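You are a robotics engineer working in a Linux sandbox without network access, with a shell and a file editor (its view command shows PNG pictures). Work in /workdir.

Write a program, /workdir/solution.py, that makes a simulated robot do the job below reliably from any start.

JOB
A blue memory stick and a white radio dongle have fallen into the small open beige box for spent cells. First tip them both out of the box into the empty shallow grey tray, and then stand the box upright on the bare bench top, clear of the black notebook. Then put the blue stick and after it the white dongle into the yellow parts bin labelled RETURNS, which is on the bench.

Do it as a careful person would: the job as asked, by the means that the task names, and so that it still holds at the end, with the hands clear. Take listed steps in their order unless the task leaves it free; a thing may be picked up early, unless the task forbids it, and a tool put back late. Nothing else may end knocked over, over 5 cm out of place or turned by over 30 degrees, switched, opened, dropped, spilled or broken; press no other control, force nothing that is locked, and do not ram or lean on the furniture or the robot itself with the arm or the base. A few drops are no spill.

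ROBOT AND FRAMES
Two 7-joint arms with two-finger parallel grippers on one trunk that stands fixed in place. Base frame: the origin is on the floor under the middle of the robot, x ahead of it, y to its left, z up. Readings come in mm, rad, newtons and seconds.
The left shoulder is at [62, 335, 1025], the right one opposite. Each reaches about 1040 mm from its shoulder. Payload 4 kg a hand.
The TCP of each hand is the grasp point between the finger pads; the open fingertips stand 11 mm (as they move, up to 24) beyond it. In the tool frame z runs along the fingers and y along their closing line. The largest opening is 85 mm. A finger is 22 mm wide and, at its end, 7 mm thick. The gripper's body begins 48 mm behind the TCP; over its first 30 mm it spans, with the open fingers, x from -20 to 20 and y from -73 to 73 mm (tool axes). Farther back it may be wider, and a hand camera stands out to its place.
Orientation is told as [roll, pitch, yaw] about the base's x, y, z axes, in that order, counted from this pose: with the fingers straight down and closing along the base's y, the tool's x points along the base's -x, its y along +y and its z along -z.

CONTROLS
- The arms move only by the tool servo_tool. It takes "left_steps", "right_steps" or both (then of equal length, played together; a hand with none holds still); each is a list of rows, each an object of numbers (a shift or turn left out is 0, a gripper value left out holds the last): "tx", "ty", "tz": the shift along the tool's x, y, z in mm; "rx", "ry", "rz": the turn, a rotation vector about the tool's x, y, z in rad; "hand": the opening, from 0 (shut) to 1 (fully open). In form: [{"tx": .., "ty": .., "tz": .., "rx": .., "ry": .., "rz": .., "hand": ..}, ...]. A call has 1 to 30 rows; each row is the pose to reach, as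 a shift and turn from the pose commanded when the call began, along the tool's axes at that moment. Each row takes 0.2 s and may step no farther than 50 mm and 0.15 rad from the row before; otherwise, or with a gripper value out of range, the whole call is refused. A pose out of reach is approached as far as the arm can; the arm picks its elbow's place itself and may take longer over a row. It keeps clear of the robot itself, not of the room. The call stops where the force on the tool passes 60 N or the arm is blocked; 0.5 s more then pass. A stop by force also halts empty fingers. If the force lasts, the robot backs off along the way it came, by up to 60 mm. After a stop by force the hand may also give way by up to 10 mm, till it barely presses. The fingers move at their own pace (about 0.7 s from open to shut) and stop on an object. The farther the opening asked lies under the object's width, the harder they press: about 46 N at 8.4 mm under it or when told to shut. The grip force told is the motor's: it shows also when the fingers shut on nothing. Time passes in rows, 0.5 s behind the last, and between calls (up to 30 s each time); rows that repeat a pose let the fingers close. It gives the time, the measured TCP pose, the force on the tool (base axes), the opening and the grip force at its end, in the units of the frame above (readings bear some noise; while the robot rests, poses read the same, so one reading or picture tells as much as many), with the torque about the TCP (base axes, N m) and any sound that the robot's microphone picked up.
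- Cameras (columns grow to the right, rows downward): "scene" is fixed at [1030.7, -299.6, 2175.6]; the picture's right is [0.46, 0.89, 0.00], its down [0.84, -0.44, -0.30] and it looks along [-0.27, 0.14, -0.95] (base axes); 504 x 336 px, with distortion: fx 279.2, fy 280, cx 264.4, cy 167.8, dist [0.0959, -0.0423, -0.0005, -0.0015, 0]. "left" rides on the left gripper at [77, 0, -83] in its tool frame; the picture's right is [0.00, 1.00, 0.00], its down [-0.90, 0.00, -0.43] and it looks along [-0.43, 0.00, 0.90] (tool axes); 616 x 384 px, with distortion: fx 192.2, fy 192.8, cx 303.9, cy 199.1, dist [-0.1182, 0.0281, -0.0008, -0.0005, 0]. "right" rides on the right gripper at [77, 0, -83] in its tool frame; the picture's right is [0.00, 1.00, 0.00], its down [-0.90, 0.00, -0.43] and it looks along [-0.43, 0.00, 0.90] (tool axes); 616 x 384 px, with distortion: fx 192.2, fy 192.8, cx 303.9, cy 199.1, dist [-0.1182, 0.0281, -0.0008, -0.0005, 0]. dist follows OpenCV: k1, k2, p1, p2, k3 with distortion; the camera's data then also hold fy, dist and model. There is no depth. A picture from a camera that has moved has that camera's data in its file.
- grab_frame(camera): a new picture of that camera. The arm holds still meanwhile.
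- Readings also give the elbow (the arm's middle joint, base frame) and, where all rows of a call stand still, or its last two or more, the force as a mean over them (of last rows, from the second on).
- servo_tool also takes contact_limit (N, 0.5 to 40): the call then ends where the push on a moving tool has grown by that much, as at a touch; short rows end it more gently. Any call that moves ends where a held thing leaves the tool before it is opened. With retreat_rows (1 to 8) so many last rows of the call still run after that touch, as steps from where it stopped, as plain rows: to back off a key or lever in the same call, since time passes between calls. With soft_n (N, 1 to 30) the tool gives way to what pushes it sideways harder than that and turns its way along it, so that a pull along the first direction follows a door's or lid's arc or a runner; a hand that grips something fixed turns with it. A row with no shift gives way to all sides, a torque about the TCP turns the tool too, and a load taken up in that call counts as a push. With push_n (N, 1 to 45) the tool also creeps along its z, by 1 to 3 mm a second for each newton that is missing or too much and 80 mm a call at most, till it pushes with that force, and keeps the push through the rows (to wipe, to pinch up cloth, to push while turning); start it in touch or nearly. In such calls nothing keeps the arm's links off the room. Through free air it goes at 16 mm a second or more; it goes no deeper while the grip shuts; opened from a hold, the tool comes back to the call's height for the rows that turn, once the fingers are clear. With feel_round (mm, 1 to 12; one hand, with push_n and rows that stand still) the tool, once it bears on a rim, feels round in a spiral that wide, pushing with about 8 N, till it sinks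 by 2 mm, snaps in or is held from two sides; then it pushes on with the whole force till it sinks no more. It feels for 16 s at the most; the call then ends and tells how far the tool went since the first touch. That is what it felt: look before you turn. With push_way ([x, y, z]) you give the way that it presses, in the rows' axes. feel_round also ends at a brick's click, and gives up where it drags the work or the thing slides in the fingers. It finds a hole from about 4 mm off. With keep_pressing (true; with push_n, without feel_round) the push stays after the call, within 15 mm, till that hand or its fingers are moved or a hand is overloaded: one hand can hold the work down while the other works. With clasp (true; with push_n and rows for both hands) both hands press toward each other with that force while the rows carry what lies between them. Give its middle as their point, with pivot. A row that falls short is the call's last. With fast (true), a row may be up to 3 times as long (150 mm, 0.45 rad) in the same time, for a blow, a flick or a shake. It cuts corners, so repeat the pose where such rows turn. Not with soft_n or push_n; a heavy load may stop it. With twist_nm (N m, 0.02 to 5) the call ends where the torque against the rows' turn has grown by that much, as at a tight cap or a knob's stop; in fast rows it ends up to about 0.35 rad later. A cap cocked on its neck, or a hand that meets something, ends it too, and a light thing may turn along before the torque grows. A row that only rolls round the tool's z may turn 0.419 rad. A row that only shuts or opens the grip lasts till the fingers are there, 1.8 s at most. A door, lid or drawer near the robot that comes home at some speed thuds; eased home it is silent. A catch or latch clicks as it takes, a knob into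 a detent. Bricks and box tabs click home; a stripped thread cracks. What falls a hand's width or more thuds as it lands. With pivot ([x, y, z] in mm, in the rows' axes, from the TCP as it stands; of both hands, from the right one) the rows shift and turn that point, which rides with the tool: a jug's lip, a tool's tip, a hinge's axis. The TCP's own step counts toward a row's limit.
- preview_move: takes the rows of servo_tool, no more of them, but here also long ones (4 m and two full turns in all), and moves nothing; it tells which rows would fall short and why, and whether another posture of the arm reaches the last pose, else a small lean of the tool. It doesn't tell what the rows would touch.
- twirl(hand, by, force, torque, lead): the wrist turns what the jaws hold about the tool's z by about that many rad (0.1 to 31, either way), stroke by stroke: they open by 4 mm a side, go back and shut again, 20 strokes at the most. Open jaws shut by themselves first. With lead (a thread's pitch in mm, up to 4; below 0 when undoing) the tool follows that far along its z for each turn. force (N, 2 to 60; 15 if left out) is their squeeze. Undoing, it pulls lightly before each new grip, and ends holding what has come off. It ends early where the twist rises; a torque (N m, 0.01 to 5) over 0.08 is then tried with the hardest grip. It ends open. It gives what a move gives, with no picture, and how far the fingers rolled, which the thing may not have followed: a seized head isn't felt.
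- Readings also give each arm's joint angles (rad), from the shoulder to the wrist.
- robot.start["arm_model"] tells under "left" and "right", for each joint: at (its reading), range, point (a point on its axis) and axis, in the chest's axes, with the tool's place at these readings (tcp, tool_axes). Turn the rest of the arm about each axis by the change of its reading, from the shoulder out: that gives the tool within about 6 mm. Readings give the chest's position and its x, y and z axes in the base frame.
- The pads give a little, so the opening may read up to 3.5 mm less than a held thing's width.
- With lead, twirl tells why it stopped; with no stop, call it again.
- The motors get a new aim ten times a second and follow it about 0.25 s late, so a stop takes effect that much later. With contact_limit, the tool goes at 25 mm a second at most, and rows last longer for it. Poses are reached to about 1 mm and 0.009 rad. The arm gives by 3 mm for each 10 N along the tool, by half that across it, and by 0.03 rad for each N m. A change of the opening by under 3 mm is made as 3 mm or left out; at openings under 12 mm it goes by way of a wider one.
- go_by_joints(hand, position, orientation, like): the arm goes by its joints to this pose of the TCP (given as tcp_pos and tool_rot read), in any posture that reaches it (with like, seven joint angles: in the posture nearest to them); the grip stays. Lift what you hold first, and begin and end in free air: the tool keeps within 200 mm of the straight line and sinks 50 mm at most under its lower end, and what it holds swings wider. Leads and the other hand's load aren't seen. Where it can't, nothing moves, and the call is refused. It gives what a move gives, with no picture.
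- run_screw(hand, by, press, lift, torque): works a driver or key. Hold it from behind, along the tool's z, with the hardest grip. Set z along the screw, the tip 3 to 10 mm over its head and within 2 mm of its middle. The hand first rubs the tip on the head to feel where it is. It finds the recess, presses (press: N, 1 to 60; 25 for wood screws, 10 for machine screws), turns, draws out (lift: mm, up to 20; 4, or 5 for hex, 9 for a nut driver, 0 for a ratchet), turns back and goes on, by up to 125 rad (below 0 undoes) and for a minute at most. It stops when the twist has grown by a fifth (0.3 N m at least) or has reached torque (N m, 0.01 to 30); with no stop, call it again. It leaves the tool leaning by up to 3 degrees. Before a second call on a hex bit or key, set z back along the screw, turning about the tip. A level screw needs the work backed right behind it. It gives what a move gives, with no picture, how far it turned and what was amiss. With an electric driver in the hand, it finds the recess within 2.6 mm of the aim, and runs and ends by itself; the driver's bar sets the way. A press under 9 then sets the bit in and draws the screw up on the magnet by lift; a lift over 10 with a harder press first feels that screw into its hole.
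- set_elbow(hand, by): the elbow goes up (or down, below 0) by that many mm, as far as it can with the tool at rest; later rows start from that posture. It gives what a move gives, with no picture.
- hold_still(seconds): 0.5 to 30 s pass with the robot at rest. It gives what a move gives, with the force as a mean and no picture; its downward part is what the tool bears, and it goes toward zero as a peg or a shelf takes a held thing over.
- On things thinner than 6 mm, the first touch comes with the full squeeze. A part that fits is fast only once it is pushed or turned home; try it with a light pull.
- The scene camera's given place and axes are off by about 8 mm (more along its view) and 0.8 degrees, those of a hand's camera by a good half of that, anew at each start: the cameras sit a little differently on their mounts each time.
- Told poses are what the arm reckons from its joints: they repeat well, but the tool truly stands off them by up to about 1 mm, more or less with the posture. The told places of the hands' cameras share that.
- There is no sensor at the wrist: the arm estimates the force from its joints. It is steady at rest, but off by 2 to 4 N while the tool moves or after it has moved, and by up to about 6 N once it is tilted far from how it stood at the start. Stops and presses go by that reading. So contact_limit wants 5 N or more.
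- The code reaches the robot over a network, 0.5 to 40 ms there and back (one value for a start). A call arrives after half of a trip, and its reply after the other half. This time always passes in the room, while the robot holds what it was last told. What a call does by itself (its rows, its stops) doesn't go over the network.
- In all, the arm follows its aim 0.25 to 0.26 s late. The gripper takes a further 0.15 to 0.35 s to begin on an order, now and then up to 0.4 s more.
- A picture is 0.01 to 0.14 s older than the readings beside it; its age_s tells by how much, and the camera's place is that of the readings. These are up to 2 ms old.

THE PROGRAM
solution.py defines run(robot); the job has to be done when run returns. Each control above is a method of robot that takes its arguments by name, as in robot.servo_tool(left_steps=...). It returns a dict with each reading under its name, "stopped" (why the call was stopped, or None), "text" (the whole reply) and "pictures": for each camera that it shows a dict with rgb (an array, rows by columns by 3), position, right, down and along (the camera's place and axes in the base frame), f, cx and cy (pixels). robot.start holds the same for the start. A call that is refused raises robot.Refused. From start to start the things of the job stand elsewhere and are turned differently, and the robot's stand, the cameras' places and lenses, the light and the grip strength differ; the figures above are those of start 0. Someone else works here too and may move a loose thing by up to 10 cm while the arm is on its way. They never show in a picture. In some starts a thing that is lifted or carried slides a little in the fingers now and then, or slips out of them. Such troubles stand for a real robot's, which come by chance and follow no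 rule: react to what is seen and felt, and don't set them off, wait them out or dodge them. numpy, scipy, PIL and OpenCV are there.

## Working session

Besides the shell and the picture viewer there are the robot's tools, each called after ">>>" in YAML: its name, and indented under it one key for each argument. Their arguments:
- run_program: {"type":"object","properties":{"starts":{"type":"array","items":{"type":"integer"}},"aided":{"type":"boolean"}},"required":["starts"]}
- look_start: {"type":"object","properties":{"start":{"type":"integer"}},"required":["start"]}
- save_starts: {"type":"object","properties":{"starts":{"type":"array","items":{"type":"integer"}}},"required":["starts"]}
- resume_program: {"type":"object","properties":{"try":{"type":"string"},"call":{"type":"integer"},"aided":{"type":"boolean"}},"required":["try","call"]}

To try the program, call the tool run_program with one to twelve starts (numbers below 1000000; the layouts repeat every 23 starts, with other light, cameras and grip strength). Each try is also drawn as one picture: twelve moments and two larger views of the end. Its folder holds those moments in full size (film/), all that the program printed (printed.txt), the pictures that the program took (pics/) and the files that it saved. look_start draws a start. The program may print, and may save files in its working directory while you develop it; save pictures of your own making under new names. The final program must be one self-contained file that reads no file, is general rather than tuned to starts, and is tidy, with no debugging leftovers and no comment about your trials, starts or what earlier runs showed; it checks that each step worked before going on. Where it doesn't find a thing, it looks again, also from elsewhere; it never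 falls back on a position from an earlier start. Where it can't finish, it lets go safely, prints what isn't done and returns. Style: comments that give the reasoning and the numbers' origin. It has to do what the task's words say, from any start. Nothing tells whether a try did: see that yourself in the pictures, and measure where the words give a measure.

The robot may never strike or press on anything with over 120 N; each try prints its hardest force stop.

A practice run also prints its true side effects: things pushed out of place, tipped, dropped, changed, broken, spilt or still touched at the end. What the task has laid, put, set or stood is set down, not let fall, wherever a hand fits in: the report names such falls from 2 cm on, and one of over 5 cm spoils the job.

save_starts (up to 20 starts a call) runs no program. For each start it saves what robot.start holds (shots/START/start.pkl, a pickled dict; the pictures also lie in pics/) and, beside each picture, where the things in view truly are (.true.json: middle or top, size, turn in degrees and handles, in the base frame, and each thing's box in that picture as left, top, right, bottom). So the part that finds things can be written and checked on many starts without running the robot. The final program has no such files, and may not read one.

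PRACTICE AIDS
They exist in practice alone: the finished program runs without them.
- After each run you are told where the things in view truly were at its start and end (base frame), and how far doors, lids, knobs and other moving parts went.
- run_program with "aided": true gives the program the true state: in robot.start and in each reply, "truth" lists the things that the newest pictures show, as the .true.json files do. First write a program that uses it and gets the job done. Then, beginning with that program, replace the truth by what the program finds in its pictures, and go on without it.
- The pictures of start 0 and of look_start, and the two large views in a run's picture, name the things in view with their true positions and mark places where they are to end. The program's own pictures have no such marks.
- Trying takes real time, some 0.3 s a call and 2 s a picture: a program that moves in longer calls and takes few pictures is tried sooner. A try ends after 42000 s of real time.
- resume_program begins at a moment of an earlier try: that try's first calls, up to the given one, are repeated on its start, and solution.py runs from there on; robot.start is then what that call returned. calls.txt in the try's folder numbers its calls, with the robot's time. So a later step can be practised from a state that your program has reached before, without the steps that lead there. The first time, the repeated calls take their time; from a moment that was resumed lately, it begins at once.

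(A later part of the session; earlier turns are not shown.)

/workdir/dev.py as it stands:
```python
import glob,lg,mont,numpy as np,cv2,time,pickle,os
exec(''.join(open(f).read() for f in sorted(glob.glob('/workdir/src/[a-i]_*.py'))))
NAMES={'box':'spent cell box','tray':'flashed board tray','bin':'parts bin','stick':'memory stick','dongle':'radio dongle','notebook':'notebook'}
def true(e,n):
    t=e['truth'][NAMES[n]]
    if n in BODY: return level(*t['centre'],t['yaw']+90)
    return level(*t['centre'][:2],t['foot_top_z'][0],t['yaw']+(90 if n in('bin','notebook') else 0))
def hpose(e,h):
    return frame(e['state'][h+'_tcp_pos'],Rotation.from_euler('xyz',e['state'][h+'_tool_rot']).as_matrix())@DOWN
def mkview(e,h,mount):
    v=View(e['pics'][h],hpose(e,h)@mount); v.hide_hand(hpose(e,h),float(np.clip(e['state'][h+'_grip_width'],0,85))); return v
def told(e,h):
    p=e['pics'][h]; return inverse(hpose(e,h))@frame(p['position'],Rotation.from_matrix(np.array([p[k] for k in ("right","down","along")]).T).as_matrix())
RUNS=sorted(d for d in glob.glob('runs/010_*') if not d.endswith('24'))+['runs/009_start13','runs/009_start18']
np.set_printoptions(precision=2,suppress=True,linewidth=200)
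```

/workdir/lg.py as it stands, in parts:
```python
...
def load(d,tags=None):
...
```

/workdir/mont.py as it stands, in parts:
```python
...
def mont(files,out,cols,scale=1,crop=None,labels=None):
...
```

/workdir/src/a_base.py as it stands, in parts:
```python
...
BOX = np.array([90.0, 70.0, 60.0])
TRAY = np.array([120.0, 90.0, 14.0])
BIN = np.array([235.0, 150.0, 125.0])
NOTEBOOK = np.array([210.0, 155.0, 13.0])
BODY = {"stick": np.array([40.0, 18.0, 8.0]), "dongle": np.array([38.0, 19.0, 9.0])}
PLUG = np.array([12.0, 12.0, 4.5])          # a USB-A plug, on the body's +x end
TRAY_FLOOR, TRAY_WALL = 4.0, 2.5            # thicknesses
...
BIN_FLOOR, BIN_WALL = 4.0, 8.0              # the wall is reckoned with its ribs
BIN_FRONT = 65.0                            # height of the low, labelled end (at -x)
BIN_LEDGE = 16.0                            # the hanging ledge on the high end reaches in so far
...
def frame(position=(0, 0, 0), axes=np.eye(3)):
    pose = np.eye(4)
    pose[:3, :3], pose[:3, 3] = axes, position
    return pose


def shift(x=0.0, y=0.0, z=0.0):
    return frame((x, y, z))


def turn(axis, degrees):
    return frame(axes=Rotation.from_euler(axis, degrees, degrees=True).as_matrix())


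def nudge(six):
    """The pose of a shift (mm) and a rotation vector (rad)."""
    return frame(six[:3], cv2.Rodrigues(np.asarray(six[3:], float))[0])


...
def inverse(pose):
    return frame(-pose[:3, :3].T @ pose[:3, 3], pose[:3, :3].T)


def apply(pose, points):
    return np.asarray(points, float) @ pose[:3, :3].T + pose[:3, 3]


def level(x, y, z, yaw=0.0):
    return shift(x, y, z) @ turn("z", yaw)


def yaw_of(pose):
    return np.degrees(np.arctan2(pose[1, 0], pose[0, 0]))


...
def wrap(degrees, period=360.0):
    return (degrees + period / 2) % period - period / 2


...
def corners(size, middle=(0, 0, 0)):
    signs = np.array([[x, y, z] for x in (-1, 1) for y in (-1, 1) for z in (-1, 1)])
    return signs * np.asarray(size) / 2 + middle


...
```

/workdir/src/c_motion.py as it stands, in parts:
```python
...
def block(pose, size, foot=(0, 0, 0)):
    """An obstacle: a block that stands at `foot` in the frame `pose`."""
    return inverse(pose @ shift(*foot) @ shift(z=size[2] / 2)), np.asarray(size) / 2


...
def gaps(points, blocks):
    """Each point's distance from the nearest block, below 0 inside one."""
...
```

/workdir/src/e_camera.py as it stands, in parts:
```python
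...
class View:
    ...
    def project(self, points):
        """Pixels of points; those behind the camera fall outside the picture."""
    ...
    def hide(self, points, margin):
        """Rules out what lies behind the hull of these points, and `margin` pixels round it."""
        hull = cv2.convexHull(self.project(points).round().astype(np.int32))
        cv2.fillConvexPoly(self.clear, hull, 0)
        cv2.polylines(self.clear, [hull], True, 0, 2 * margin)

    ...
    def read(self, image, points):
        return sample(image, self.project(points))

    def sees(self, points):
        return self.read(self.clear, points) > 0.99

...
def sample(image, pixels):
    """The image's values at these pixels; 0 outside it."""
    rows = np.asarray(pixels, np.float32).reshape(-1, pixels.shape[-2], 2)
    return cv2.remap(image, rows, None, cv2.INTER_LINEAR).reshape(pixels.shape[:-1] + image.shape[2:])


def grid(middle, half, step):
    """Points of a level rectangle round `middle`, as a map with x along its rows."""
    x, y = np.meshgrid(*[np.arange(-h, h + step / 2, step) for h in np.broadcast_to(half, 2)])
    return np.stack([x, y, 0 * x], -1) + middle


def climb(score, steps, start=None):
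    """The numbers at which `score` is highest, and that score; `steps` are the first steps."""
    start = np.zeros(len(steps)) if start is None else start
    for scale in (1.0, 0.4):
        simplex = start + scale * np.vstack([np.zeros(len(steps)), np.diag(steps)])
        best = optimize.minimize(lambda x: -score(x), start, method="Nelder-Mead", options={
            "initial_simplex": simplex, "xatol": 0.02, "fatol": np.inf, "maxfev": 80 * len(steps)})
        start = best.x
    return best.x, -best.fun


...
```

```bash
cd /workdir && cat > src/f_things.py <<'E'


# ---------------------------------------------------------------------------------------------
# Finding the bench, the tray, the box, the notebook and the bin. A search covers the level
# rectangle `middle` +- `half`, and gives a pose or None.
# ---------------------------------------------------------------------------------------------
def outline(size, inset, gap):
    """Points along the four straight sides of a thing's top, and their outward normals."""
    points, normals = [], []
    for along, across in ((0, 1), (1, 0)):
        for side in (-1, 1):
            span = size[along] / 2 - 7         # short of the rounded corners
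            for place in np.linspace(-span, span, int(2 * span / gap)):
                normals.append(side * np.eye(3)[across])
                points.append(place * np.eye(3)[along] + [0, 0, size[2]]
                              + (size[across] / 2 - inset) * normals[-1])
    return np.array(points), np.array(normals)


def sharpness(view, points):
    """How finely a view shows level ground at these points: 1 at 300 mm straight below it."""
    offset = view.pose[:3, 3] - points
    return (view.sees(points) * 300 * offset[..., 2] / (offset ** 2).sum(-1)).astype(np.float32)


def bench_height(views, middle, half):
    """The height at which the views, redrawn on a level plane, agree best in their fine grain."""
    def agreement(height):
        plane = grid([*middle, height], half, 3.0)
        grain = []
        for view in views:
            drawn = view.read(view.shade, plane)
            fine = cv2.GaussianBlur(drawn, None, 1) - cv2.GaussianBlur(drawn, None, 3)
            grain.append(np.tanh(fine / 0.01) * view.sees(plane))
        return sum((a * b).mean() for a, b in itertools.combinations(grain, 2))
    return max(np.arange(820.0, 1000.0, 3.0), key=agreement)


def rectangles(views, size, foot, middle, half, count):
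    """The poses at which the outline of a thing's top shows best, each with the share of it."""
    step = 2.0
    plane = grid([*middle, foot + size[2]], np.add(half, size[0] * 0.6), step)
    field, total = 0, 0.3
    for view in views:
        rise_y, rise_x = np.gradient(cv2.GaussianBlur(view.read(view.shade, plane), None, 0.8))
        # Squared, a gradient is the same for edges of either sign and for both sides of a line,
        # while those of clutter cancel out. Above 2 % a step, a stronger edge counts no more.
        squared = (rise_x + 1j * rise_y) ** 2
        weight = cv2.erode(sharpness(view, plane), np.ones((5, 5))) ** 2
        field, total = field + weight * squared / (np.abs(squared) + 0.02 ** 2), total + weight
    spectrum = fft.fft2(field / total, [fft.next_fast_len(n) for n in plane.shape[:2]])
    points, normals = outline(size, 1.0, 1.0)
    yaws = np.arange(0, 180, 250 / size[0])         # a step moves the corners by about 2 mm
    scores = []
    for yaw in yaws:
        column, row = (apply(turn("z", yaw), points)[:, :2] / step).round().astype(int).T
        pattern = np.zeros(spectrum.shape, np.complex64)
        np.add.at(pattern, (row, column), (apply(turn("z", yaw), normals) @ [1, 1j, 0]) ** 2)
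        score = fft.ifft2(spectrum * fft.fft2(pattern).conj()).real / len(points)
        scores.append(score[:plane.shape[0], :plane.shape[1]].astype(np.float32))
    best, turned = np.max(scores, 0), yaws[np.argmax(scores, 0)]
    best[(np.abs(plane[..., :2] - middle) > half).any(-1)] = 0
    peaks = np.argwhere((best == ndimage.maximum_filter(best, 9)) & (best > 0))
    return [(level(*plane[r, c, :2], foot, turned[r, c]), best[r, c])
            for r, c in sorted(peaks, key=lambda peak: -best[tuple(peak)])[:count]]


def fit_rim(views, size, pose, leaning=False):
    """The pose near this one at which a thin bright rim shows best, and how well (0 to 1)."""
    points, normals = outline(size, 1.2, 3.0)
    probes = np.array([points, points - 3 * normals, points + 3 * normals])
    images = [cv2.merge([cv2.GaussianBlur(view.shade, None, 0.7), view.clear]) for view in views]
    top = shift(z=size[2])

    def moved(x):
        return pose @ top @ nudge(np.r_[x[:3], np.r_[x[4:], 0, 0][:2] / 50, x[3] / 50]) @ inverse(top)

    def match(x):
        seen = np.array([v.read(image, apply(moved(x), probes)) for v, image in zip(views, images)])
        (rim, inner, outer), weight = seen[..., 0].transpose(1, 0, 2), seen[..., 1].min(1) ** 8
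        ridge = (np.tanh((rim - inner) / 0.15) + np.tanh((rim - outer) / 0.15)) / 2
        return (ridge * weight).sum() / max(weight.sum(), len(points) / 2)

    count = 6 if leaning else 4
    shifts = itertools.product(np.arange(-5, 6, 2.5), repeat=3)
    start = max((np.r_[offset, np.zeros(count - 3)] for offset in shifts), key=match)
    best, score = climb(match, [1.5] * count, start)
    return moved(best), score


def tint(views, points, bench):
    """The log colour at these points against that of the bench round them."""
    around = grid([*points.mean(0)[:2], bench], 170, 10).reshape(-1, 3)
    ratios = [np.zeros((0, 3))]
    for view in views:
        if view.sees(around).any():
            usual = np.median(view.read(view.rgb, around)[view.sees(around)], 0)
            ratios.append(np.log((view.read(view.rgb, points) + 8) / (usual + 8))[view.sees(points)])
    ratios = np.vstack(ratios)
    return np.median(ratios, 0) if len(ratios) else np.zeros(3)


def find_tray(views, bench, middle, half):
    """The tray's floor is a plain grey, about a third lighter than the bench."""
    found = []
    for pose, share in rectangles(views, TRAY, bench, middle, half, 4):
        floor = grid([0, 0, TRAY_FLOOR], TRAY[:2] / 2 - 15, 5).reshape(-1, 3)
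        colour = tint(views, apply(pose, floor), bench)
        if share > 0.35 and -0.1 < colour.mean() < 0.65 and np.ptp(colour) < 0.2:
            pose, rim = fit_rim(views, TRAY, pose)
            found.append((share + rim - abs(colour.mean() - 0.3), pose))
    score, pose = max(found, key=lambda f: f[0], default=(0, None))
    return pose if score > 0.55 else None


def find_box(views, bench, middle, half):
    """The upright box, on the bench or on the notebook, by its bright rim."""
    found = [fit_rim(views, BOX, pose) for foot in (bench, bench + NOTEBOOK[2])
             for pose, _ in rectangles(views, BOX, foot, middle, half, 2)]
    pose, score = max(found, key=lambda f: f[1], default=(None, 0))
    return pose if score > 0.42 else None


def find_notebook(views, bench, middle, half):
    """The notebook is hardly darker than the bench, but of a warmer hue."""
    images = [cv2.merge([cv2.GaussianBlur(np.log((v.rgb[..., 0] + 8) / (v.rgb[..., 2] + 8)), None, 2),
                         v.clear]) for v in views]
    points, normals = outline(NOTEBOOK, 0, 5)
    found = []
    for pose, share in rectangles(views, NOTEBOOK, bench, middle, half, 16):
        probes = apply(pose, [points - 8 * normals, points + 8 * normals])
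        seen = np.array([view.read(image, probes) for view, image in zip(views, images)])
        (inner, outer), weight = seen[..., 0].transpose(1, 0, 2), seen[..., 1].min(1)
        warmer = (np.tanh((inner - outer) / 0.03) * weight).sum() / (weight.sum() + 1)
        found.append((share + warmer, pose))
    score, pose = max(found, key=lambda f: f[0], default=(0, None))
    return pose if score > 0.6 else None


def bin_faces():
    """The outlines of the bin's floor and walls, cut fine enough to follow the lens's bending.
    The bin narrows by 4 mm a side toward its foot."""
    x, y, z = BIN / [2, 2, 1] - [1, 0.5, 0]
    left = np.array([[4 - x, y - 4, 0], [x - 4, y - 4, 0], [x, y, z], [2 - x, y, z],
                     [-x, y - 2, BIN_FRONT]])
    right = left * [1, -1, 1]
    faces = [left, right] + [np.array([left[i], left[j], right[j], right[i]])
                             for i, j in ((0, 1), (1, 2), (4, 0))]
    return [np.linspace(f, np.roll(f, -1, 0), 8, False, axis=1).reshape(-1, 3) for f in faces]


def find_bin(views, bench, middle, half):
    """The pose at which the bin's shape covers most that is yellow and least that is not."""
    images, faces = [], bin_faces()
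    for view in views:
        red, green, blue = cv2.GaussianBlur(view.rgb, None, 0.8).transpose(2, 0, 1)
        # This share is about 0.55 on the bin, 0.25 on cardboard and 0 on grey things.
        yellow = (np.minimum(red, green) - blue) / (np.maximum(red, green) + 20) > 0.33
        images.append(np.where(ndimage.binary_fill_holes(yellow), view.clear, -view.clear))
    # Space inside the bin looks yellow from everywhere; that gives a first guess.
    planes = [grid([*middle, bench + z], np.add(half, 140), 4) for z in (5, 60)]
    votes = np.array([v.read(image, plane) for v, image in zip(views, images) for plane in planes])
    blobs, count = ndimage.label(votes.sum(0) > 0.6 * np.abs(votes).sum(0) + 0.5)
    if not count:
        return None
    place = planes[0][blobs == 1 + np.argmax(np.bincount(blobs.ravel())[1:])].mean(0)[:2]

    def cover(x):
        pose, gain, area = level(x[0], x[1], bench, x[2]), 0.0, 1.0
        for view, image in zip(views, images):
            mask = np.zeros(image.shape, np.uint8)
            for face in faces:      # corners in sixteenths of a pixel
                cv2.fillPoly(mask, [(16 * view.project(apply(pose, face))).astype(np.int32)], 1, 8, 4)
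            gain += cv2.countNonZero(mask) * cv2.mean(image, mask)[0]
            area += cv2.countNonZero(mask) * cv2.mean(view.clear, mask)[0]
        return gain, area

    first = max((np.r_[place, yaw] for yaw in range(0, 360, 15)), key=lambda x: cover(x)[0])
    best, _ = max((climb(lambda x: cover(x)[0], [12, 12, 8], first + [0, 0, flip], 0.3)
                   for flip in (0, 180)), key=lambda fit: fit[1])
    gain, area = cover(best)
    return level(*best[:2], bench, best[2]) if gain > max(0.85 * area, 4000) else None


def bare_bench(views, bench, notebook):
    """A map of the bench round the notebook: its points, and each one's distance from anything
    that is not bare bench. Bare bench shows no sharp edge in most views (glare moves from view
    to view), and it adjoins the notebook, which rules out the floor and other tables."""
    step = 1.5
    plane = grid([*notebook[:2, 3], bench], (330, 480), step)
    sharp = seen = 0
    for view in views:
        drawn = cv2.GaussianBlur(view.read(view.shade, plane), None, 1.2)
        usable = cv2.erode(sharpness(view, plane), np.ones((9, 9))) > 0.2
        sharp, seen = sharp + usable * (np.hypot(*np.gradient(drawn)) > 0.028), seen + usable
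    marks, _ = ndimage.label(2 * sharp >= seen, np.ones((3, 3)))
    specks = np.bincount(marks.ravel()) < 25
    off_notebook = gaps(plane, [block(notebook, NOTEBOOK)])
    free = ((marks == 0) | specks[marks]) & (off_notebook > 3)
    room = ndimage.distance_transform_edt(np.pad(free, 1))[1:-1, 1:-1] * step
    areas, _ = ndimage.label(room > 20)
    adjoining = np.isin(areas, areas[(areas > 0) & (off_notebook < 30)])
    return plane, room * (ndimage.distance_transform_edt(~adjoining) * step < 20)
E
python3 - <<'E'
s=open('/workdir/src/e_camera.py').read()
s=s.replace('def climb(score, steps, start=None):','def climb(score, steps, start=None, precision=0.02):').replace('''"initial_simplex": simplex, "xatol": 0.02, "fatol": np.inf, "maxfev": 80 * len(steps)})''','''"initial_simplex": simplex, "xatol": precision, "fatol": np.inf,
            "maxfev": 80 * len(steps)})''')
open('/workdir/src/e_camera.py','w').write(s)
s=open('/workdir/src/a_base.py').read()
s=s.replace("BIN_FRONT = 65.0 ","BIN_FRONT = 68.0 ")
open('/workdir/src/a_base.py','w').write(s)
E
cat > /tmp/rt.py <<'E'
from dev import *
M=pickle.load(open('mounts.pkl','rb')); ims=[]
def err(p,T,per=180): return 'NONE' if p is None else f'{(p-T)[:3,3].round(1)} {wrap(yaw_of(p)-yaw_of(T),per):.1f}'
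for d in RUNS:
    L=lg.load(d,tags=['survey','box','items','bin','boxpre'])
    E=[(e,h) for e in L if e['tag']=='survey' for h in e['pics'] if h!='scene']
    V=[mkview(e,h,M[d,h]) for e,h in E]; e=E[-1][0]; z=912; mid,half=np.array([540,0.]),np.array([230,550.])
    t=time.time(); tr=find_tray(V,z,mid,half); b=find_box(V,z,mid,half); nb=find_notebook(V,z,b[:2,3],np.array([80,80])); t1=time.time(); bn=find_bin(V,z,mid,half); t2=time.time()
    print(d[-2:],'T',err(tr,true(e,'tray')),'B',err(b,true(e,'box')),'N',err(nb,true(e,'notebook')),'Y',err(bn,true(e,'bin'),360),f'{t1-t:.1f} {t2-t1:.1f}')
    P,room=bare_bench(V,910,nb); ims.append(cv2.applyColorMap((room*2.5).clip(0,255).astype(np.uint8)[::-1].copy(),cv2.COLORMAP_TURBO))
    o='    '
    for tag,f,n,k in (('box',find_box,'box',1),('items',find_tray,'tray',3),('items',find_tray,'tray',1),('bin',find_bin,'bin',1)):
        E=[(e,h) for e in L if e['tag']==tag for h in e['pics']][:k]
        if E: T=true(E[0][0],n); o+=f' {n}{k} '+err(f([mkview(e,h,M[d,h]) for e,h in E],910,T[:2,3]+[20,30],np.array([130,130])),T,360 if n=='bin' else 180)
    print(o)
mont.mont(ims,'m1.png',7,scale=0.6)
E
python3 - < /tmp/rt.py
```

```text
23 T [-0.   0.3  1. ] -0.2 B [-1.2  0.  -1. ] 0.2 N [-1.2 -8.   2. ] 0.0 Y [-0.6  0.3  2. ] -0.4 4.2 1.2
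     box1 [-1.7 -0.4 -0.1] 0.1 tray3 [-0.9  0.   0.9] -0.4 tray1 [-0.9 -0.1  1. ] -0.4 bin1 [0.3 0.3 0. ] -0.2
25 T [-0.5  0.4  0.6] -0.4 B [-0.9  0.3 -1.3] -0.2 N [-0.9  0.3  2. ] 0.0 Y [-0.5 -0.   2. ] 0.1 3.8 1.0
     box1 [-1.2  0.3 -0. ] -0.1 tray3 [-1.  -0.5  0.3] -0.3 tray1 [-1.3 -0.5  0.4] -0.2 bin1 [-0.6 -0.8  0. ] 0.4
26 T [0.9 0.9 1.7] -0.7 B [-0.2  0.1 -0.8] -0.2 N [-0.2  0.1  2. ] 0.0 Y [ 0.5 -0.8  2. ] 0.0 3.2 1.0
     box1 [-0.2  0.5 -0. ] 0.1
27 T [0.2 0.2 1.3] -0.3 B [-0.4 -0.3 -0.3] 0.4 N [-0.4 -0.3  2. ] 0.0 Y [-0.1  0.2  2. ] -0.7 3.6 0.9
     box1 [-0.2  0.2  1.1] 0.1
28 T [-0.7  0.4  1.3] -0.3 B [-0.2 -0.5 -0.8] -0.2 N [ 3.8 -0.5  2. ] -0.2 Y [ 0.8 -0.3  2. ] -0.9 3.2 1.3
     box1 [-1.1 -0.   0.7] 0.0 tray3 [0.1 0.2 0.7] -0.1 tray1 [-0.1  0.   0.8] -0.2 bin1 [-0.7 -1.5  0. ] 0.4
29 T [0.3 1.2 2.3] 0.6 B [-0.1 -0.1  0.5] -0.1 N [-0.1 -0.1  2. ] -0.2 Y [-32.4 -19.6   2. ] -77.9 3.2 1.1
     box1 [-1.1  0.3 -0.8] 0.1
30 T [-0.2  0.5  1.8] -0.1 B [-0.7 -0.4  0.2] -0.0 N [-0.7 -0.4  2. ] 0.0 Y [-0.3  0.4  2. ] 0.4 4.1 1.1
     box1 [-0.4 -0.2  0.3] -0.6
31 T [-0.2 -0.1 -0.1] 0.1 B [-0.6  0.5 -0.6] 0.2 N [-0.6  0.5  2. ] 0.0 Y [-0.7  0.2  2. ] 0.2 3.7 1.1
     box1 [-1.5  0.7 -0.6] 0.6 tray3 [-0.2  0.1  0.9] 0.1 tray1 [-0.  -0.2  1. ] 0.1 bin1 [0.3 0.1 0. ] 0.2
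32 T [-0.4  0.7  1.1] 0.4 B [-0.4  0.4 -1.3] -0.3 N [-0.4  0.4  2. ] 0.0 Y [-0.5 -0.1  2. ] -0.8 3.1 1.1
     box1 [-0.6  0.4 -0.7] 0.3 tray3 [-0.8 -0.5  1.3] 0.1 tray1 [-0.4 -0.8  1.2] -0.0 bin1 [-1.3 -0.4  0. ] 0.0
33 T [-0.2  0.5  0.1] 0.1 B [-0.5  0.4 -1.8] 0.5 N [-0.5  0.4  2. ] 0.0 Y [-0.9 -0.1  2. ] -0.6 3.5 0.9
    
34 T [-0.9  0.3  4.3] 0.4 B [-0.5 -1.   2.2] -0.1 N [-0.5 -1.   2. ] 0.0 Y [-0.3  1.7  2. ] 0.0 3.4 0.9
     box1 [-0.7 -1.4  0. ] 0.2 tray3 [-1.   1.2  1.8] 0.2 tray1 [-0.8  1.3  2.1] 0.1 bin1 [0.6 0.2 0. ] 0.1
13 T [-0.7  1.6  0.9] -0.1 B [-1.1  1.  -1.1] 0.1 N [-1.1 -5.   2. ] -0.2 Y [1.4 1.8 2. ] -0.8 2.9 1.0
     box1 [-0.6  0.2  0.2] 0.2 tray3 [-1.3  1.3  0.5] -0.3 tray1 [-1.3  1.3  0.3] -0.3 bin1 [0.2 1.5 0. ] 0.3
18 T [0.5 1.2 2.3] -0.7 B [-0.4 -0.3 -0.7] -0.1 N [-0.4 -0.3  2. ] 0.0 Y [ 12.2 -36.7   2. ] 97.4 3.6 0.8
     box1 [-1.3  0.2  0.5] 0.7 tray3 [0.4 0.2 0.5] -0.4 tray1 [ 0.6 -0.1  0.2] -0.2 bin1 [-1.2  1.   0. ] 0.4
```

View /workdir/m1.png

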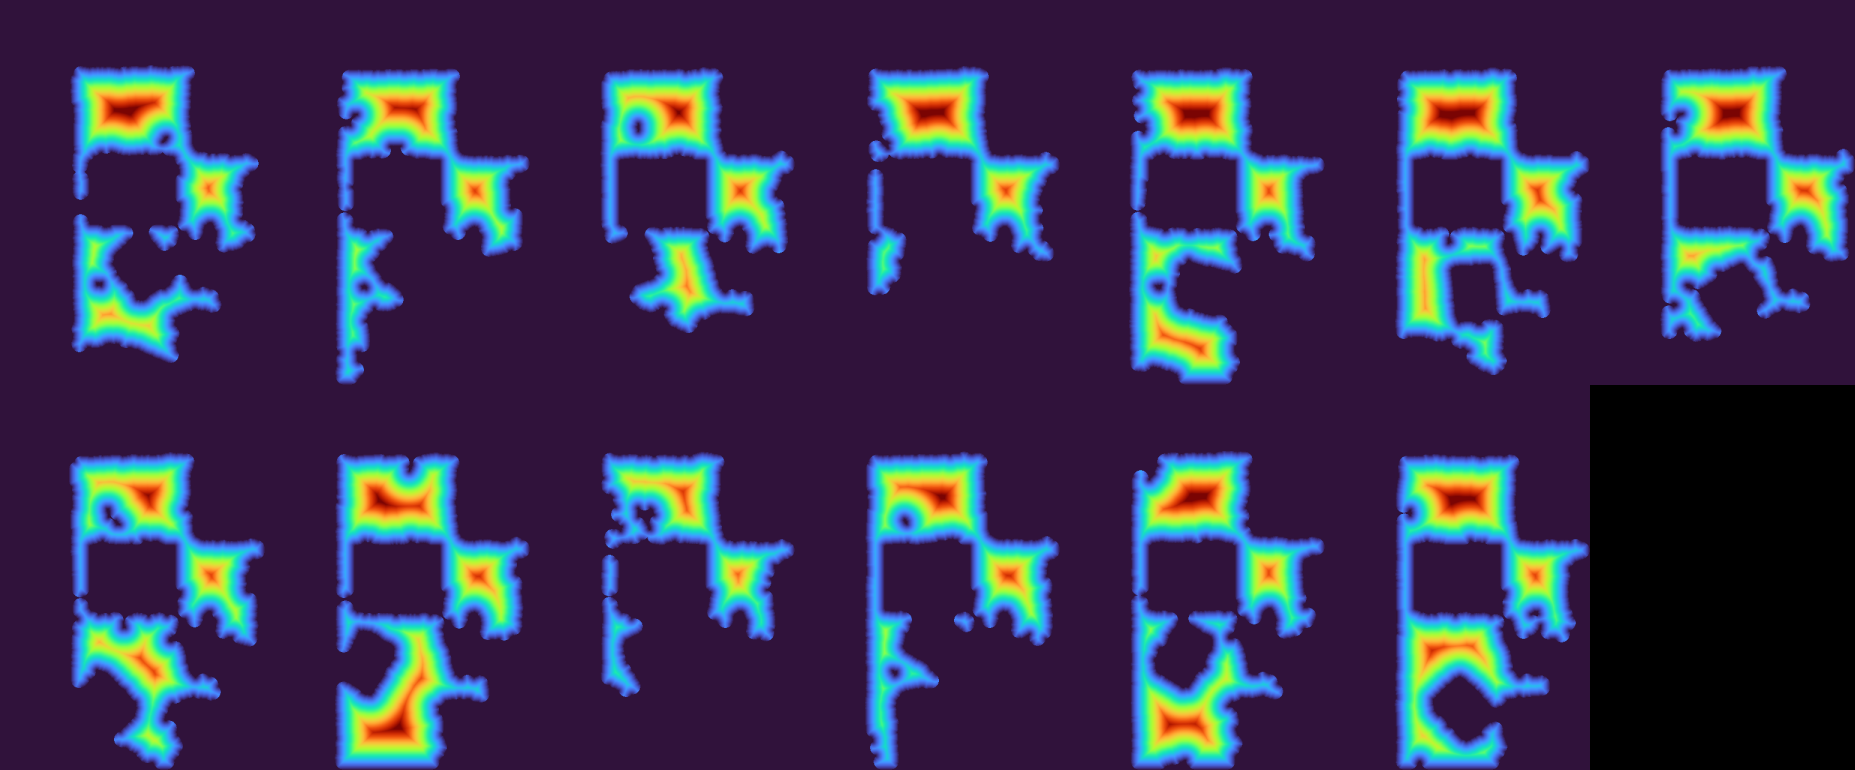

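```bash
cd /workdir && python3 - <<'E'
s=open('/workdir/src/f_things.py').read()
s=s.replace("for flip in (0, 180)), key","for flip in (0, 90, 180, 270)), key")
s=s.replace("ndimage.label(2 * sharp >= seen, np.ones((3, 3)))","ndimage.label((2 * sharp > seen) | (seen == 0), np.ones((3, 3)))")
open('/workdir/src/f_things.py','w').write(s)
s=open('/workdir/src/a_base.py').read()
s=s.replace("PLUG = np.array([12.0, 12.0, 4.5])          # a USB-A plug, on the body's +x end",
'''PLUG = {"stick": np.array([12.0, 12.0, 4.5]), "dongle": np.array([7.0, 12.0, 4.5])}     # at +x''')
open('/workdir/src/a_base.py','w').write(s)
E
cat > src/g_items.py <<'E'


# ---------------------------------------------------------------------------------------------
# Finding the stick and the dongle. They may lie flat, on edge, or aslant on something.
# ---------------------------------------------------------------------------------------------
# The faces of a block by its `corners`, each anticlockwise from outside; the -x face comes first.
FACES = np.array([[0, 1, 3, 2], [4, 6, 7, 5], [0, 4, 5, 1], [2, 3, 7, 6], [0, 2, 6, 4], [1, 5, 7, 3]])


def plug_corners(name, end=1):
    return corners(PLUG[name], (end * (BODY[name][0] + PLUG[name][0]) / 2, 0, 0))


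def blueness(view):
    """From 0 to 1. The room is mostly grey, so its median colour gives the white balance."""
    rgb = cv2.GaussianBlur(view.rgb, None, 0.7) + 8
    usual = np.median(np.log(rgb / rgb[..., 1:2])[view.clear > 0], 0)
    red, green, blue = (np.log(rgb) - usual).transpose(2, 0, 1)
    return np.clip((blue - np.maximum(red, green) - 0.12) / 0.3, 0, 1)


def whiteness(view, near, radius):
    """From 0, as bright as the ground within `radius` of a place, to 1, its brightest part."""
    points = grid(near, radius, 1.5).reshape(-1, 3)
    shades = view.read(view.shade, points)[view.sees(points)]
    if len(shades) < 200:
        return np.zeros_like(view.shade)
    ground, top = np.percentile(shades, [55, 93])
    return np.clip(((view.shade - ground) / max(top - ground, 0.25) - 0.2) / 0.7, 0, 1)


def face_sums(view, running, shape, faces):
    """The sums of an image over each face that is turned to the camera. `running` holds the
    image's running sums along its rows, so a walk round a face's edges adds up its inside."""
    starts = view.project(shape)[:, faces]
    sides = np.roll(starts, -1, 2) - starts
    places = starts[..., None, :] + sides[..., None, :] * (np.arange(6)[:, None] + 0.5) / 6
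    places = np.clip(places - [0.5, 0], 0, np.subtract(running.shape[1::-1], 1))
    values = sample(running, places.reshape(len(shape), -1, 2)).reshape(*places.shape[:-1], -1)
    sums = -(values.mean(3) * sides[..., 1:]).sum(2)
    facing = (starts[..., 0] * sides[..., 1]).sum(2) < 0
    return sums * facing[..., None]


def fit_item(name, views, images, weights, near, ground):
    """The pose at which an item's faces best explain the images of its colour, and the share of
    its outline that has that colour. `weights` is 0 where the item may be hidden."""
    running = [np.cumsum(cv2.merge([image * weight, weight]), 1, np.float32)
               for image, weight in zip(images, weights)]
    shape = np.vstack([corners(BODY[name]), plug_corners(name)])
    faces = FACES if name == "stick" else np.vstack([FACES, FACES[1:] + 8])

    def placed(x):
        """x holds shifts along x and y, the lowest corner's height, and yaw, slope and roll."""
        axes = Rotation.from_euler("ZYX", x[:, 3:], degrees=True).as_matrix()
        points = shape @ axes.transpose(0, 2, 1)
        middle = np.c_[near[:2] + x[:, :2], ground + x[:, 2] - points[:, :8, 2].min(1)]
        return points + middle[:, None], axes, middle

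    def sums(x):
        points = placed(x)[0]
        return np.array([face_sums(v, r, points, faces) for v, r in zip(views, running)]).T

    def cost(x):
        colour, area = sums(x.T)
        if name == "stick":         # blue all over
            gain = 2 * colour - area
        else:                       # each face of the dongle has a brightness of its own
            gain = np.maximum(colour, 0) ** 2 / (np.maximum(area, colour) + 10)
        # Most often an item rests on a face; that decides where the pictures hardly do.
        lean = np.hypot(x[4], wrap(x[5], 90))
        doubt = 0.015 * np.tanh(lean / 10) + 0.015 * np.tanh(np.maximum(x[2] - 1, 0) / 3)
        return -gain.sum((0, 2)) * (1 - doubt)

    fits = [optimize.differential_evolution(
        cost, [(-22, 22), (-22, 22), (-1.5, 15), yaws, (-40, 40), rolls], popsize=12, maxiter=90,
        tol=2e-4, recombination=0.9, seed=0, polish=False, vectorized=True, updating="deferred")
        for yaws in [(-10, 190)] + [(170, 370)] * (name == "dongle") for rolls in ((-50, 50), (40, 140))]
    best = min(fits, key=lambda fit: fit.fun).x[None]
    _, axes, middle = placed(best)
    colour, area = sums(best)[:, :6].sum((1, 2, 3))
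    return frame(middle[0], axes[0]), colour / max(area, 1), colour / len(views)


def brightest_spot(views, images, plane, allowed):
    """Where the images, redrawn on a plane of 1.5 mm cells, share a patch as wide as an item."""
    seen = np.array([view.sees(plane) for view in views])
    mean = sum(view.read(image, plane) * s for view, image, s in zip(views, images, seen))
    mean = (mean / np.maximum(seen.sum(0), 1)).astype(np.float32)
    mean -= cv2.morphologyEx(mean, cv2.MORPH_OPEN, cv2.getStructuringElement(cv2.MORPH_ELLIPSE, (23, 23)))
    patch = cv2.GaussianBlur(cv2.morphologyEx(mean, cv2.MORPH_OPEN, np.ones((3, 3))), None, 6) * allowed
    return plane[np.unravel_index(np.argmax(patch), patch.shape)]


def find_items(views, area, half):
    """The items within `half` of the origin of `area`, which lies on the ground, by name."""
    ground = area[2, 3]
    local = grid([0, 0, 8], np.add(half, 30), 1.5)
    plane, allowed = apply(area, local), (np.abs(local[..., :2]) <= half).all(-1)
    blues = [blueness(view) for view in views]
    found = {}
    near = brightest_spot(views, blues, plane, allowed)
    open_to = [view.clear * (1 - whiteness(view, near, 35) * (1 - blue)) for view, blue in zip(views, blues)]
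    pose, share, size = fit_item("stick", views, blues, open_to, near, ground)
    found["stick"] = pose, share, size
    if share > 0.6:
        views = [copy.copy(view) for view in views]
        for view in views:
            view.clear = view.clear.copy()
            for end in (-1, 1):     # the stick's plug can shine as white as the dongle
                view.hide(apply(pose, plug_corners("stick", end)), 1)
    open_to = [view.clear * (1 - cv2.dilate(blue, np.ones((3, 3)))) for view, blue in zip(views, blues)]
    near = brightest_spot(views, [view.shade for view in views], plane, allowed)
    found["dongle"] = fit_item("dongle", views, [whiteness(v, near, 35) for v in views], open_to, near, ground)
    return found
E
sed -i '1i import copy' src/a_base.py
cat > /tmp/it.py <<'E'
from dev import *
M=pickle.load(open('mounts.pkl','rb')); ims=[]
def draw(v,F,c):
    u0=v.project(c).astype(int)-80; im=cv2.copyMakeBorder(v.rgb[...,::-1].astype(np.uint8),200,200,200,200,0)[u0[1]+200:u0[1]+360,u0[0]+200:u0[0]+360]
    im=cv2.resize(im,None,fx=2,fy=2,interpolation=cv2.INTER_CUBIC)
    for n,(p,*_) in F.items():
        for sh in (corners(BODY[n]),)+((plug_corners(n),) if n=='dongle' else ()):
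            q=((v.project(apply(p,sh))-u0+0.5)*2-0.5)
            for f in FACES:
                a=q[f]
                if (a[:,0]*(np.roll(a,-1,0)-a)[:,1]).sum()<0: cv2.polylines(im,[(a*16).astype(np.int32)],True,(0,0,255) if n=='dongle' else (0,255,0),1,cv2.LINE_AA,4)
    return im
for d in RUNS:
    L=lg.load(d,tags=['items']); EE=[e for e in L if e['tag']=='items']
    for k in range(0,len(EE),3):
        E=EE[k:k+3]; V=[mkview(e,'right',M[d,'right']) for e in E]; T=true(E[0],'tray')
        t=time.time(); F=find_items(V,T@shift(z=4),TRAY[:2]/2); o=f'{d[-2:]} {k}'
        for n,(p,sh,sz) in F.items():
            q=true(E[0],n); tt=E[0]['truth'][NAMES[n]]; ang=Rotation.from_matrix(p[:3,:3]).as_euler('ZYX',degrees=True)
            o+=f' | {n} {sh:.2f} {sz:.0f} {(p-q)[:3,3].round(1)} {wrap(ang[0]-yaw_of(q),180):.0f} {ang[1:].round()} t{tt["tilt"]} {tt["foot_top_z"]}' if not(k and n=='stick') else f' | stick {sh:.2f} {sz:.0f}'
        print(o,f'{time.time()-t:.1f}')
        if k==0: ims+= [draw(v,F,np.mean([p[0][:3,3] for p in F.values()],0)) for v in V[:2]]
mont.mont(ims,'m1.png',6)
E
python3 - < /tmp/it.py
```

```text
Traceback (most recent call last):
  File "<stdin>", line 17, in <module>
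  File "<string>", line 822, in find_items
  File "<string>", line 756, in fit_item
cv2.error: OpenCV(4.12.0) /io/opencv/modules/core/src/merge.dispatch.cpp:130: error: (-215:Assertion failed) mv[i].size == mv[0].size && mv[i].depth() == depth in function 'merge'
```

View /workdir/m1.png

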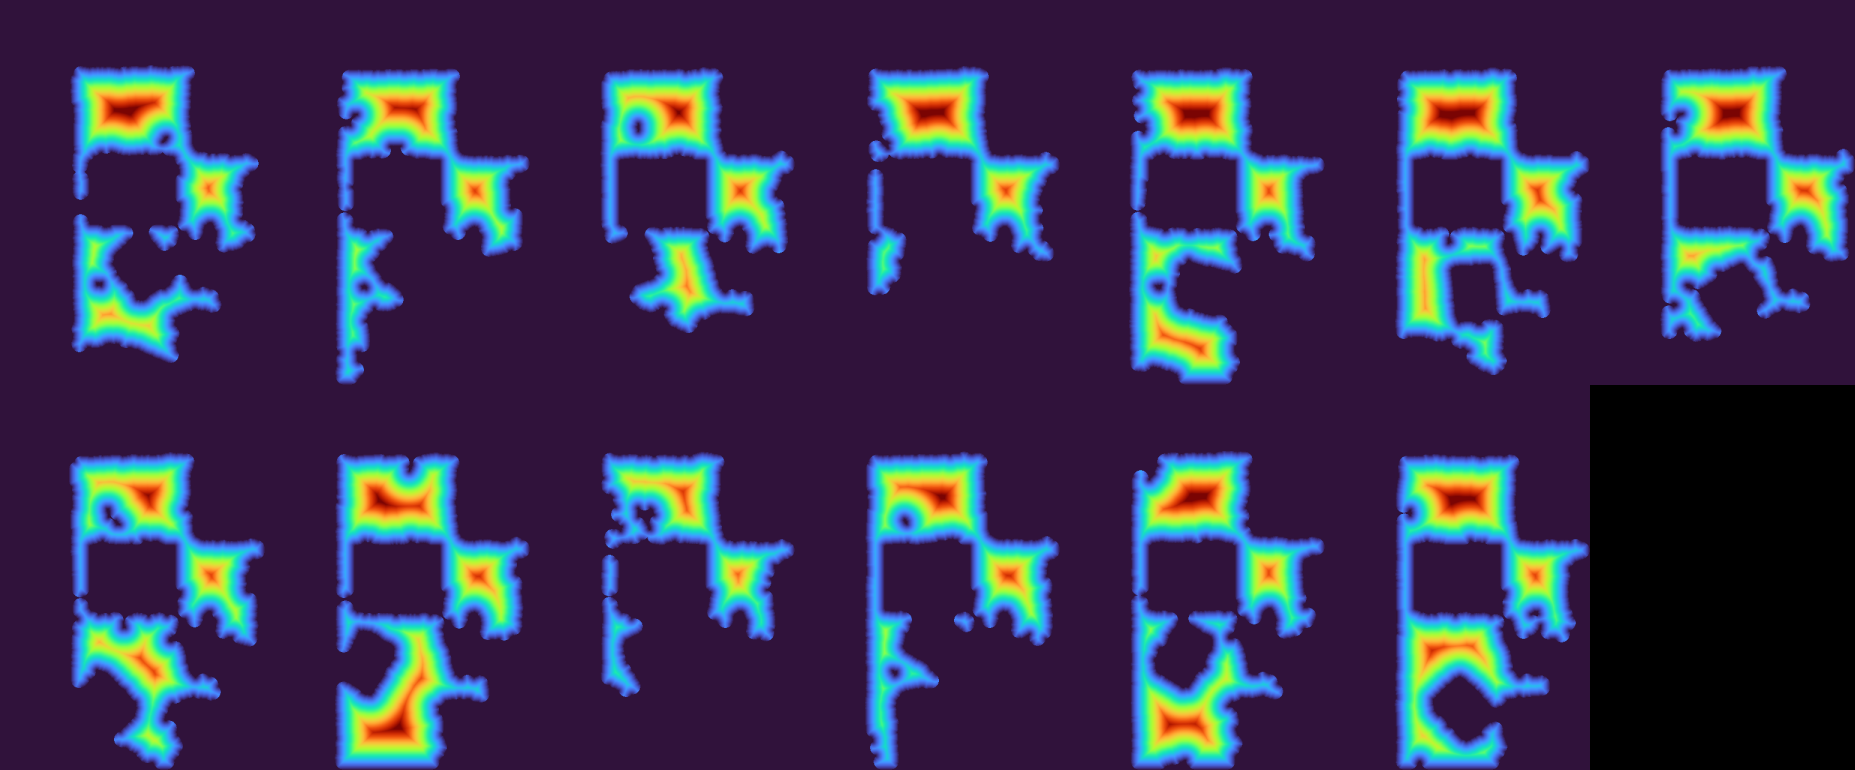

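```bash
cd /workdir && sed -i 's/np.cumsum(cv2.merge(\[image \* weight, weight\]), 1, np.float32)/np.cumsum(np.dstack([image * weight, weight]), 1, np.float32)/' src/g_items.py && python3 - < /tmp/it.py
```

```text
23 0 | stick 0.98 1349 [-1.3  0.8  1.2] -1 [  2. -13.] t90 [914.0, 922.0] | dongle 0.74 890 [-1.3 -0.2  0.7] 3 [ 3. -4.] t90 [914.0, 923.0] 2.3
23 3 | stick 0.00 0 | dongle 0.73 890 [-0.5 -0.3 -0.2] 2 [-0. -3.] t90 [914.0, 923.0] 2.4
25 0 | stick 1.00 1094 [-1.8 -0.6  2.5] 1 [2. 5.] t90 [914.0, 922.0] | dongle 0.81 659 [-0.2  0.1  0.2] -2 [1. 6.] t90 [914.0, 923.0] 1.7
25 3 | stick 0.00 0 | dongle 0.82 689 [-0.1  0.1 -0.4] -2 [1. 1.] t90 [914.0, 923.0] 2.1
28 0 | stick 0.98 1116 [ 0.8 -0.8  0.6] -2 [ -0. -14.] t90 [914.0, 922.0] | dongle 0.40 746 [-17.2   7.1  22.9] -5 [-40.  10.] t90 [914.0, 933.0] 2.2
28 3 | stick 0.98 1112 | dongle 0.42 789 [-17.1   8.1  22.8] -64 [-40.  10.] t90 [914.0, 933.0] 2.2
31 0 | stick 0.98 1090 [0.  0.1 2.5] -1 [  7. -11.] t90 [914.0, 922.0] | dongle 0.92 718 [-0.7  0.3  0.2] 1 [ 0. -8.] t90 [914.0, 923.0] 2.2
31 3 | stick 0.00 0 | dongle 0.93 720 [-1.  -0.3  0.5] 1 [ 0. -9.] t90 [914.0, 923.0] 2.3
32 0 | stick 1.02 743 [-2.1 -2.4  4.6] -2 [3. 3.] t90 [914.0, 922.0] | dongle 0.84 59 [-0.2 -1.  -0.7] -84 [-1. 90.] t90 [914.0, 933.0] 2.2
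32 3 | stick 0.00 0 | dongle 0.90 76 [-0.9 -2.  -0.4] -56 [-0. 82.] t90 [914.0, 933.0] 2.1
34 0 | stick 0.97 1015 [-0.7  0.6  2.2] 1 [  1. -23.] t90 [914.0, 922.0] | dongle 1.01 1226 [ 2.2 -0.8  8.8] 9 [2. 1.] t90 [914.0, 923.0] 2.3
34 3 | stick 26.33 9 | dongle 0.95 1094 [-0.2  0.5  0.2] 0 [ 1. -5.] t90 [914.0, 923.0] 2.4
13 0 | stick 0.97 905 [-1.8  0.4  1.7] 0 [-1. -1.] t90 [914.0, 922.0] | dongle 0.80 735 [-0.9  1.5 -0.7] 0 [-1. -0.] t90 [914.0, 923.0] 2.0
13 3 | stick 1.00 902 | dongle 0.82 740 [-1.2  1.8 -0.3] -0 [-2. -0.] t90 [914.0, 923.0] 1.8
18 0 | stick 0.98 1018 [ 1.3 -0.4 -2.5] 4 [4. 1.] t99 [914.0, 932.0] | dongle 0.93 497 [-0.1 -0.9  0.2] -1 [-0. -6.] t90 [914.0, 923.0] 2.3
18 3 | stick 0.00 0 | dongle 0.93 654 [ 0.6 -0.6  0.5] 1 [ 1. -7.] t90 [914.0, 923.0] 2.3
```

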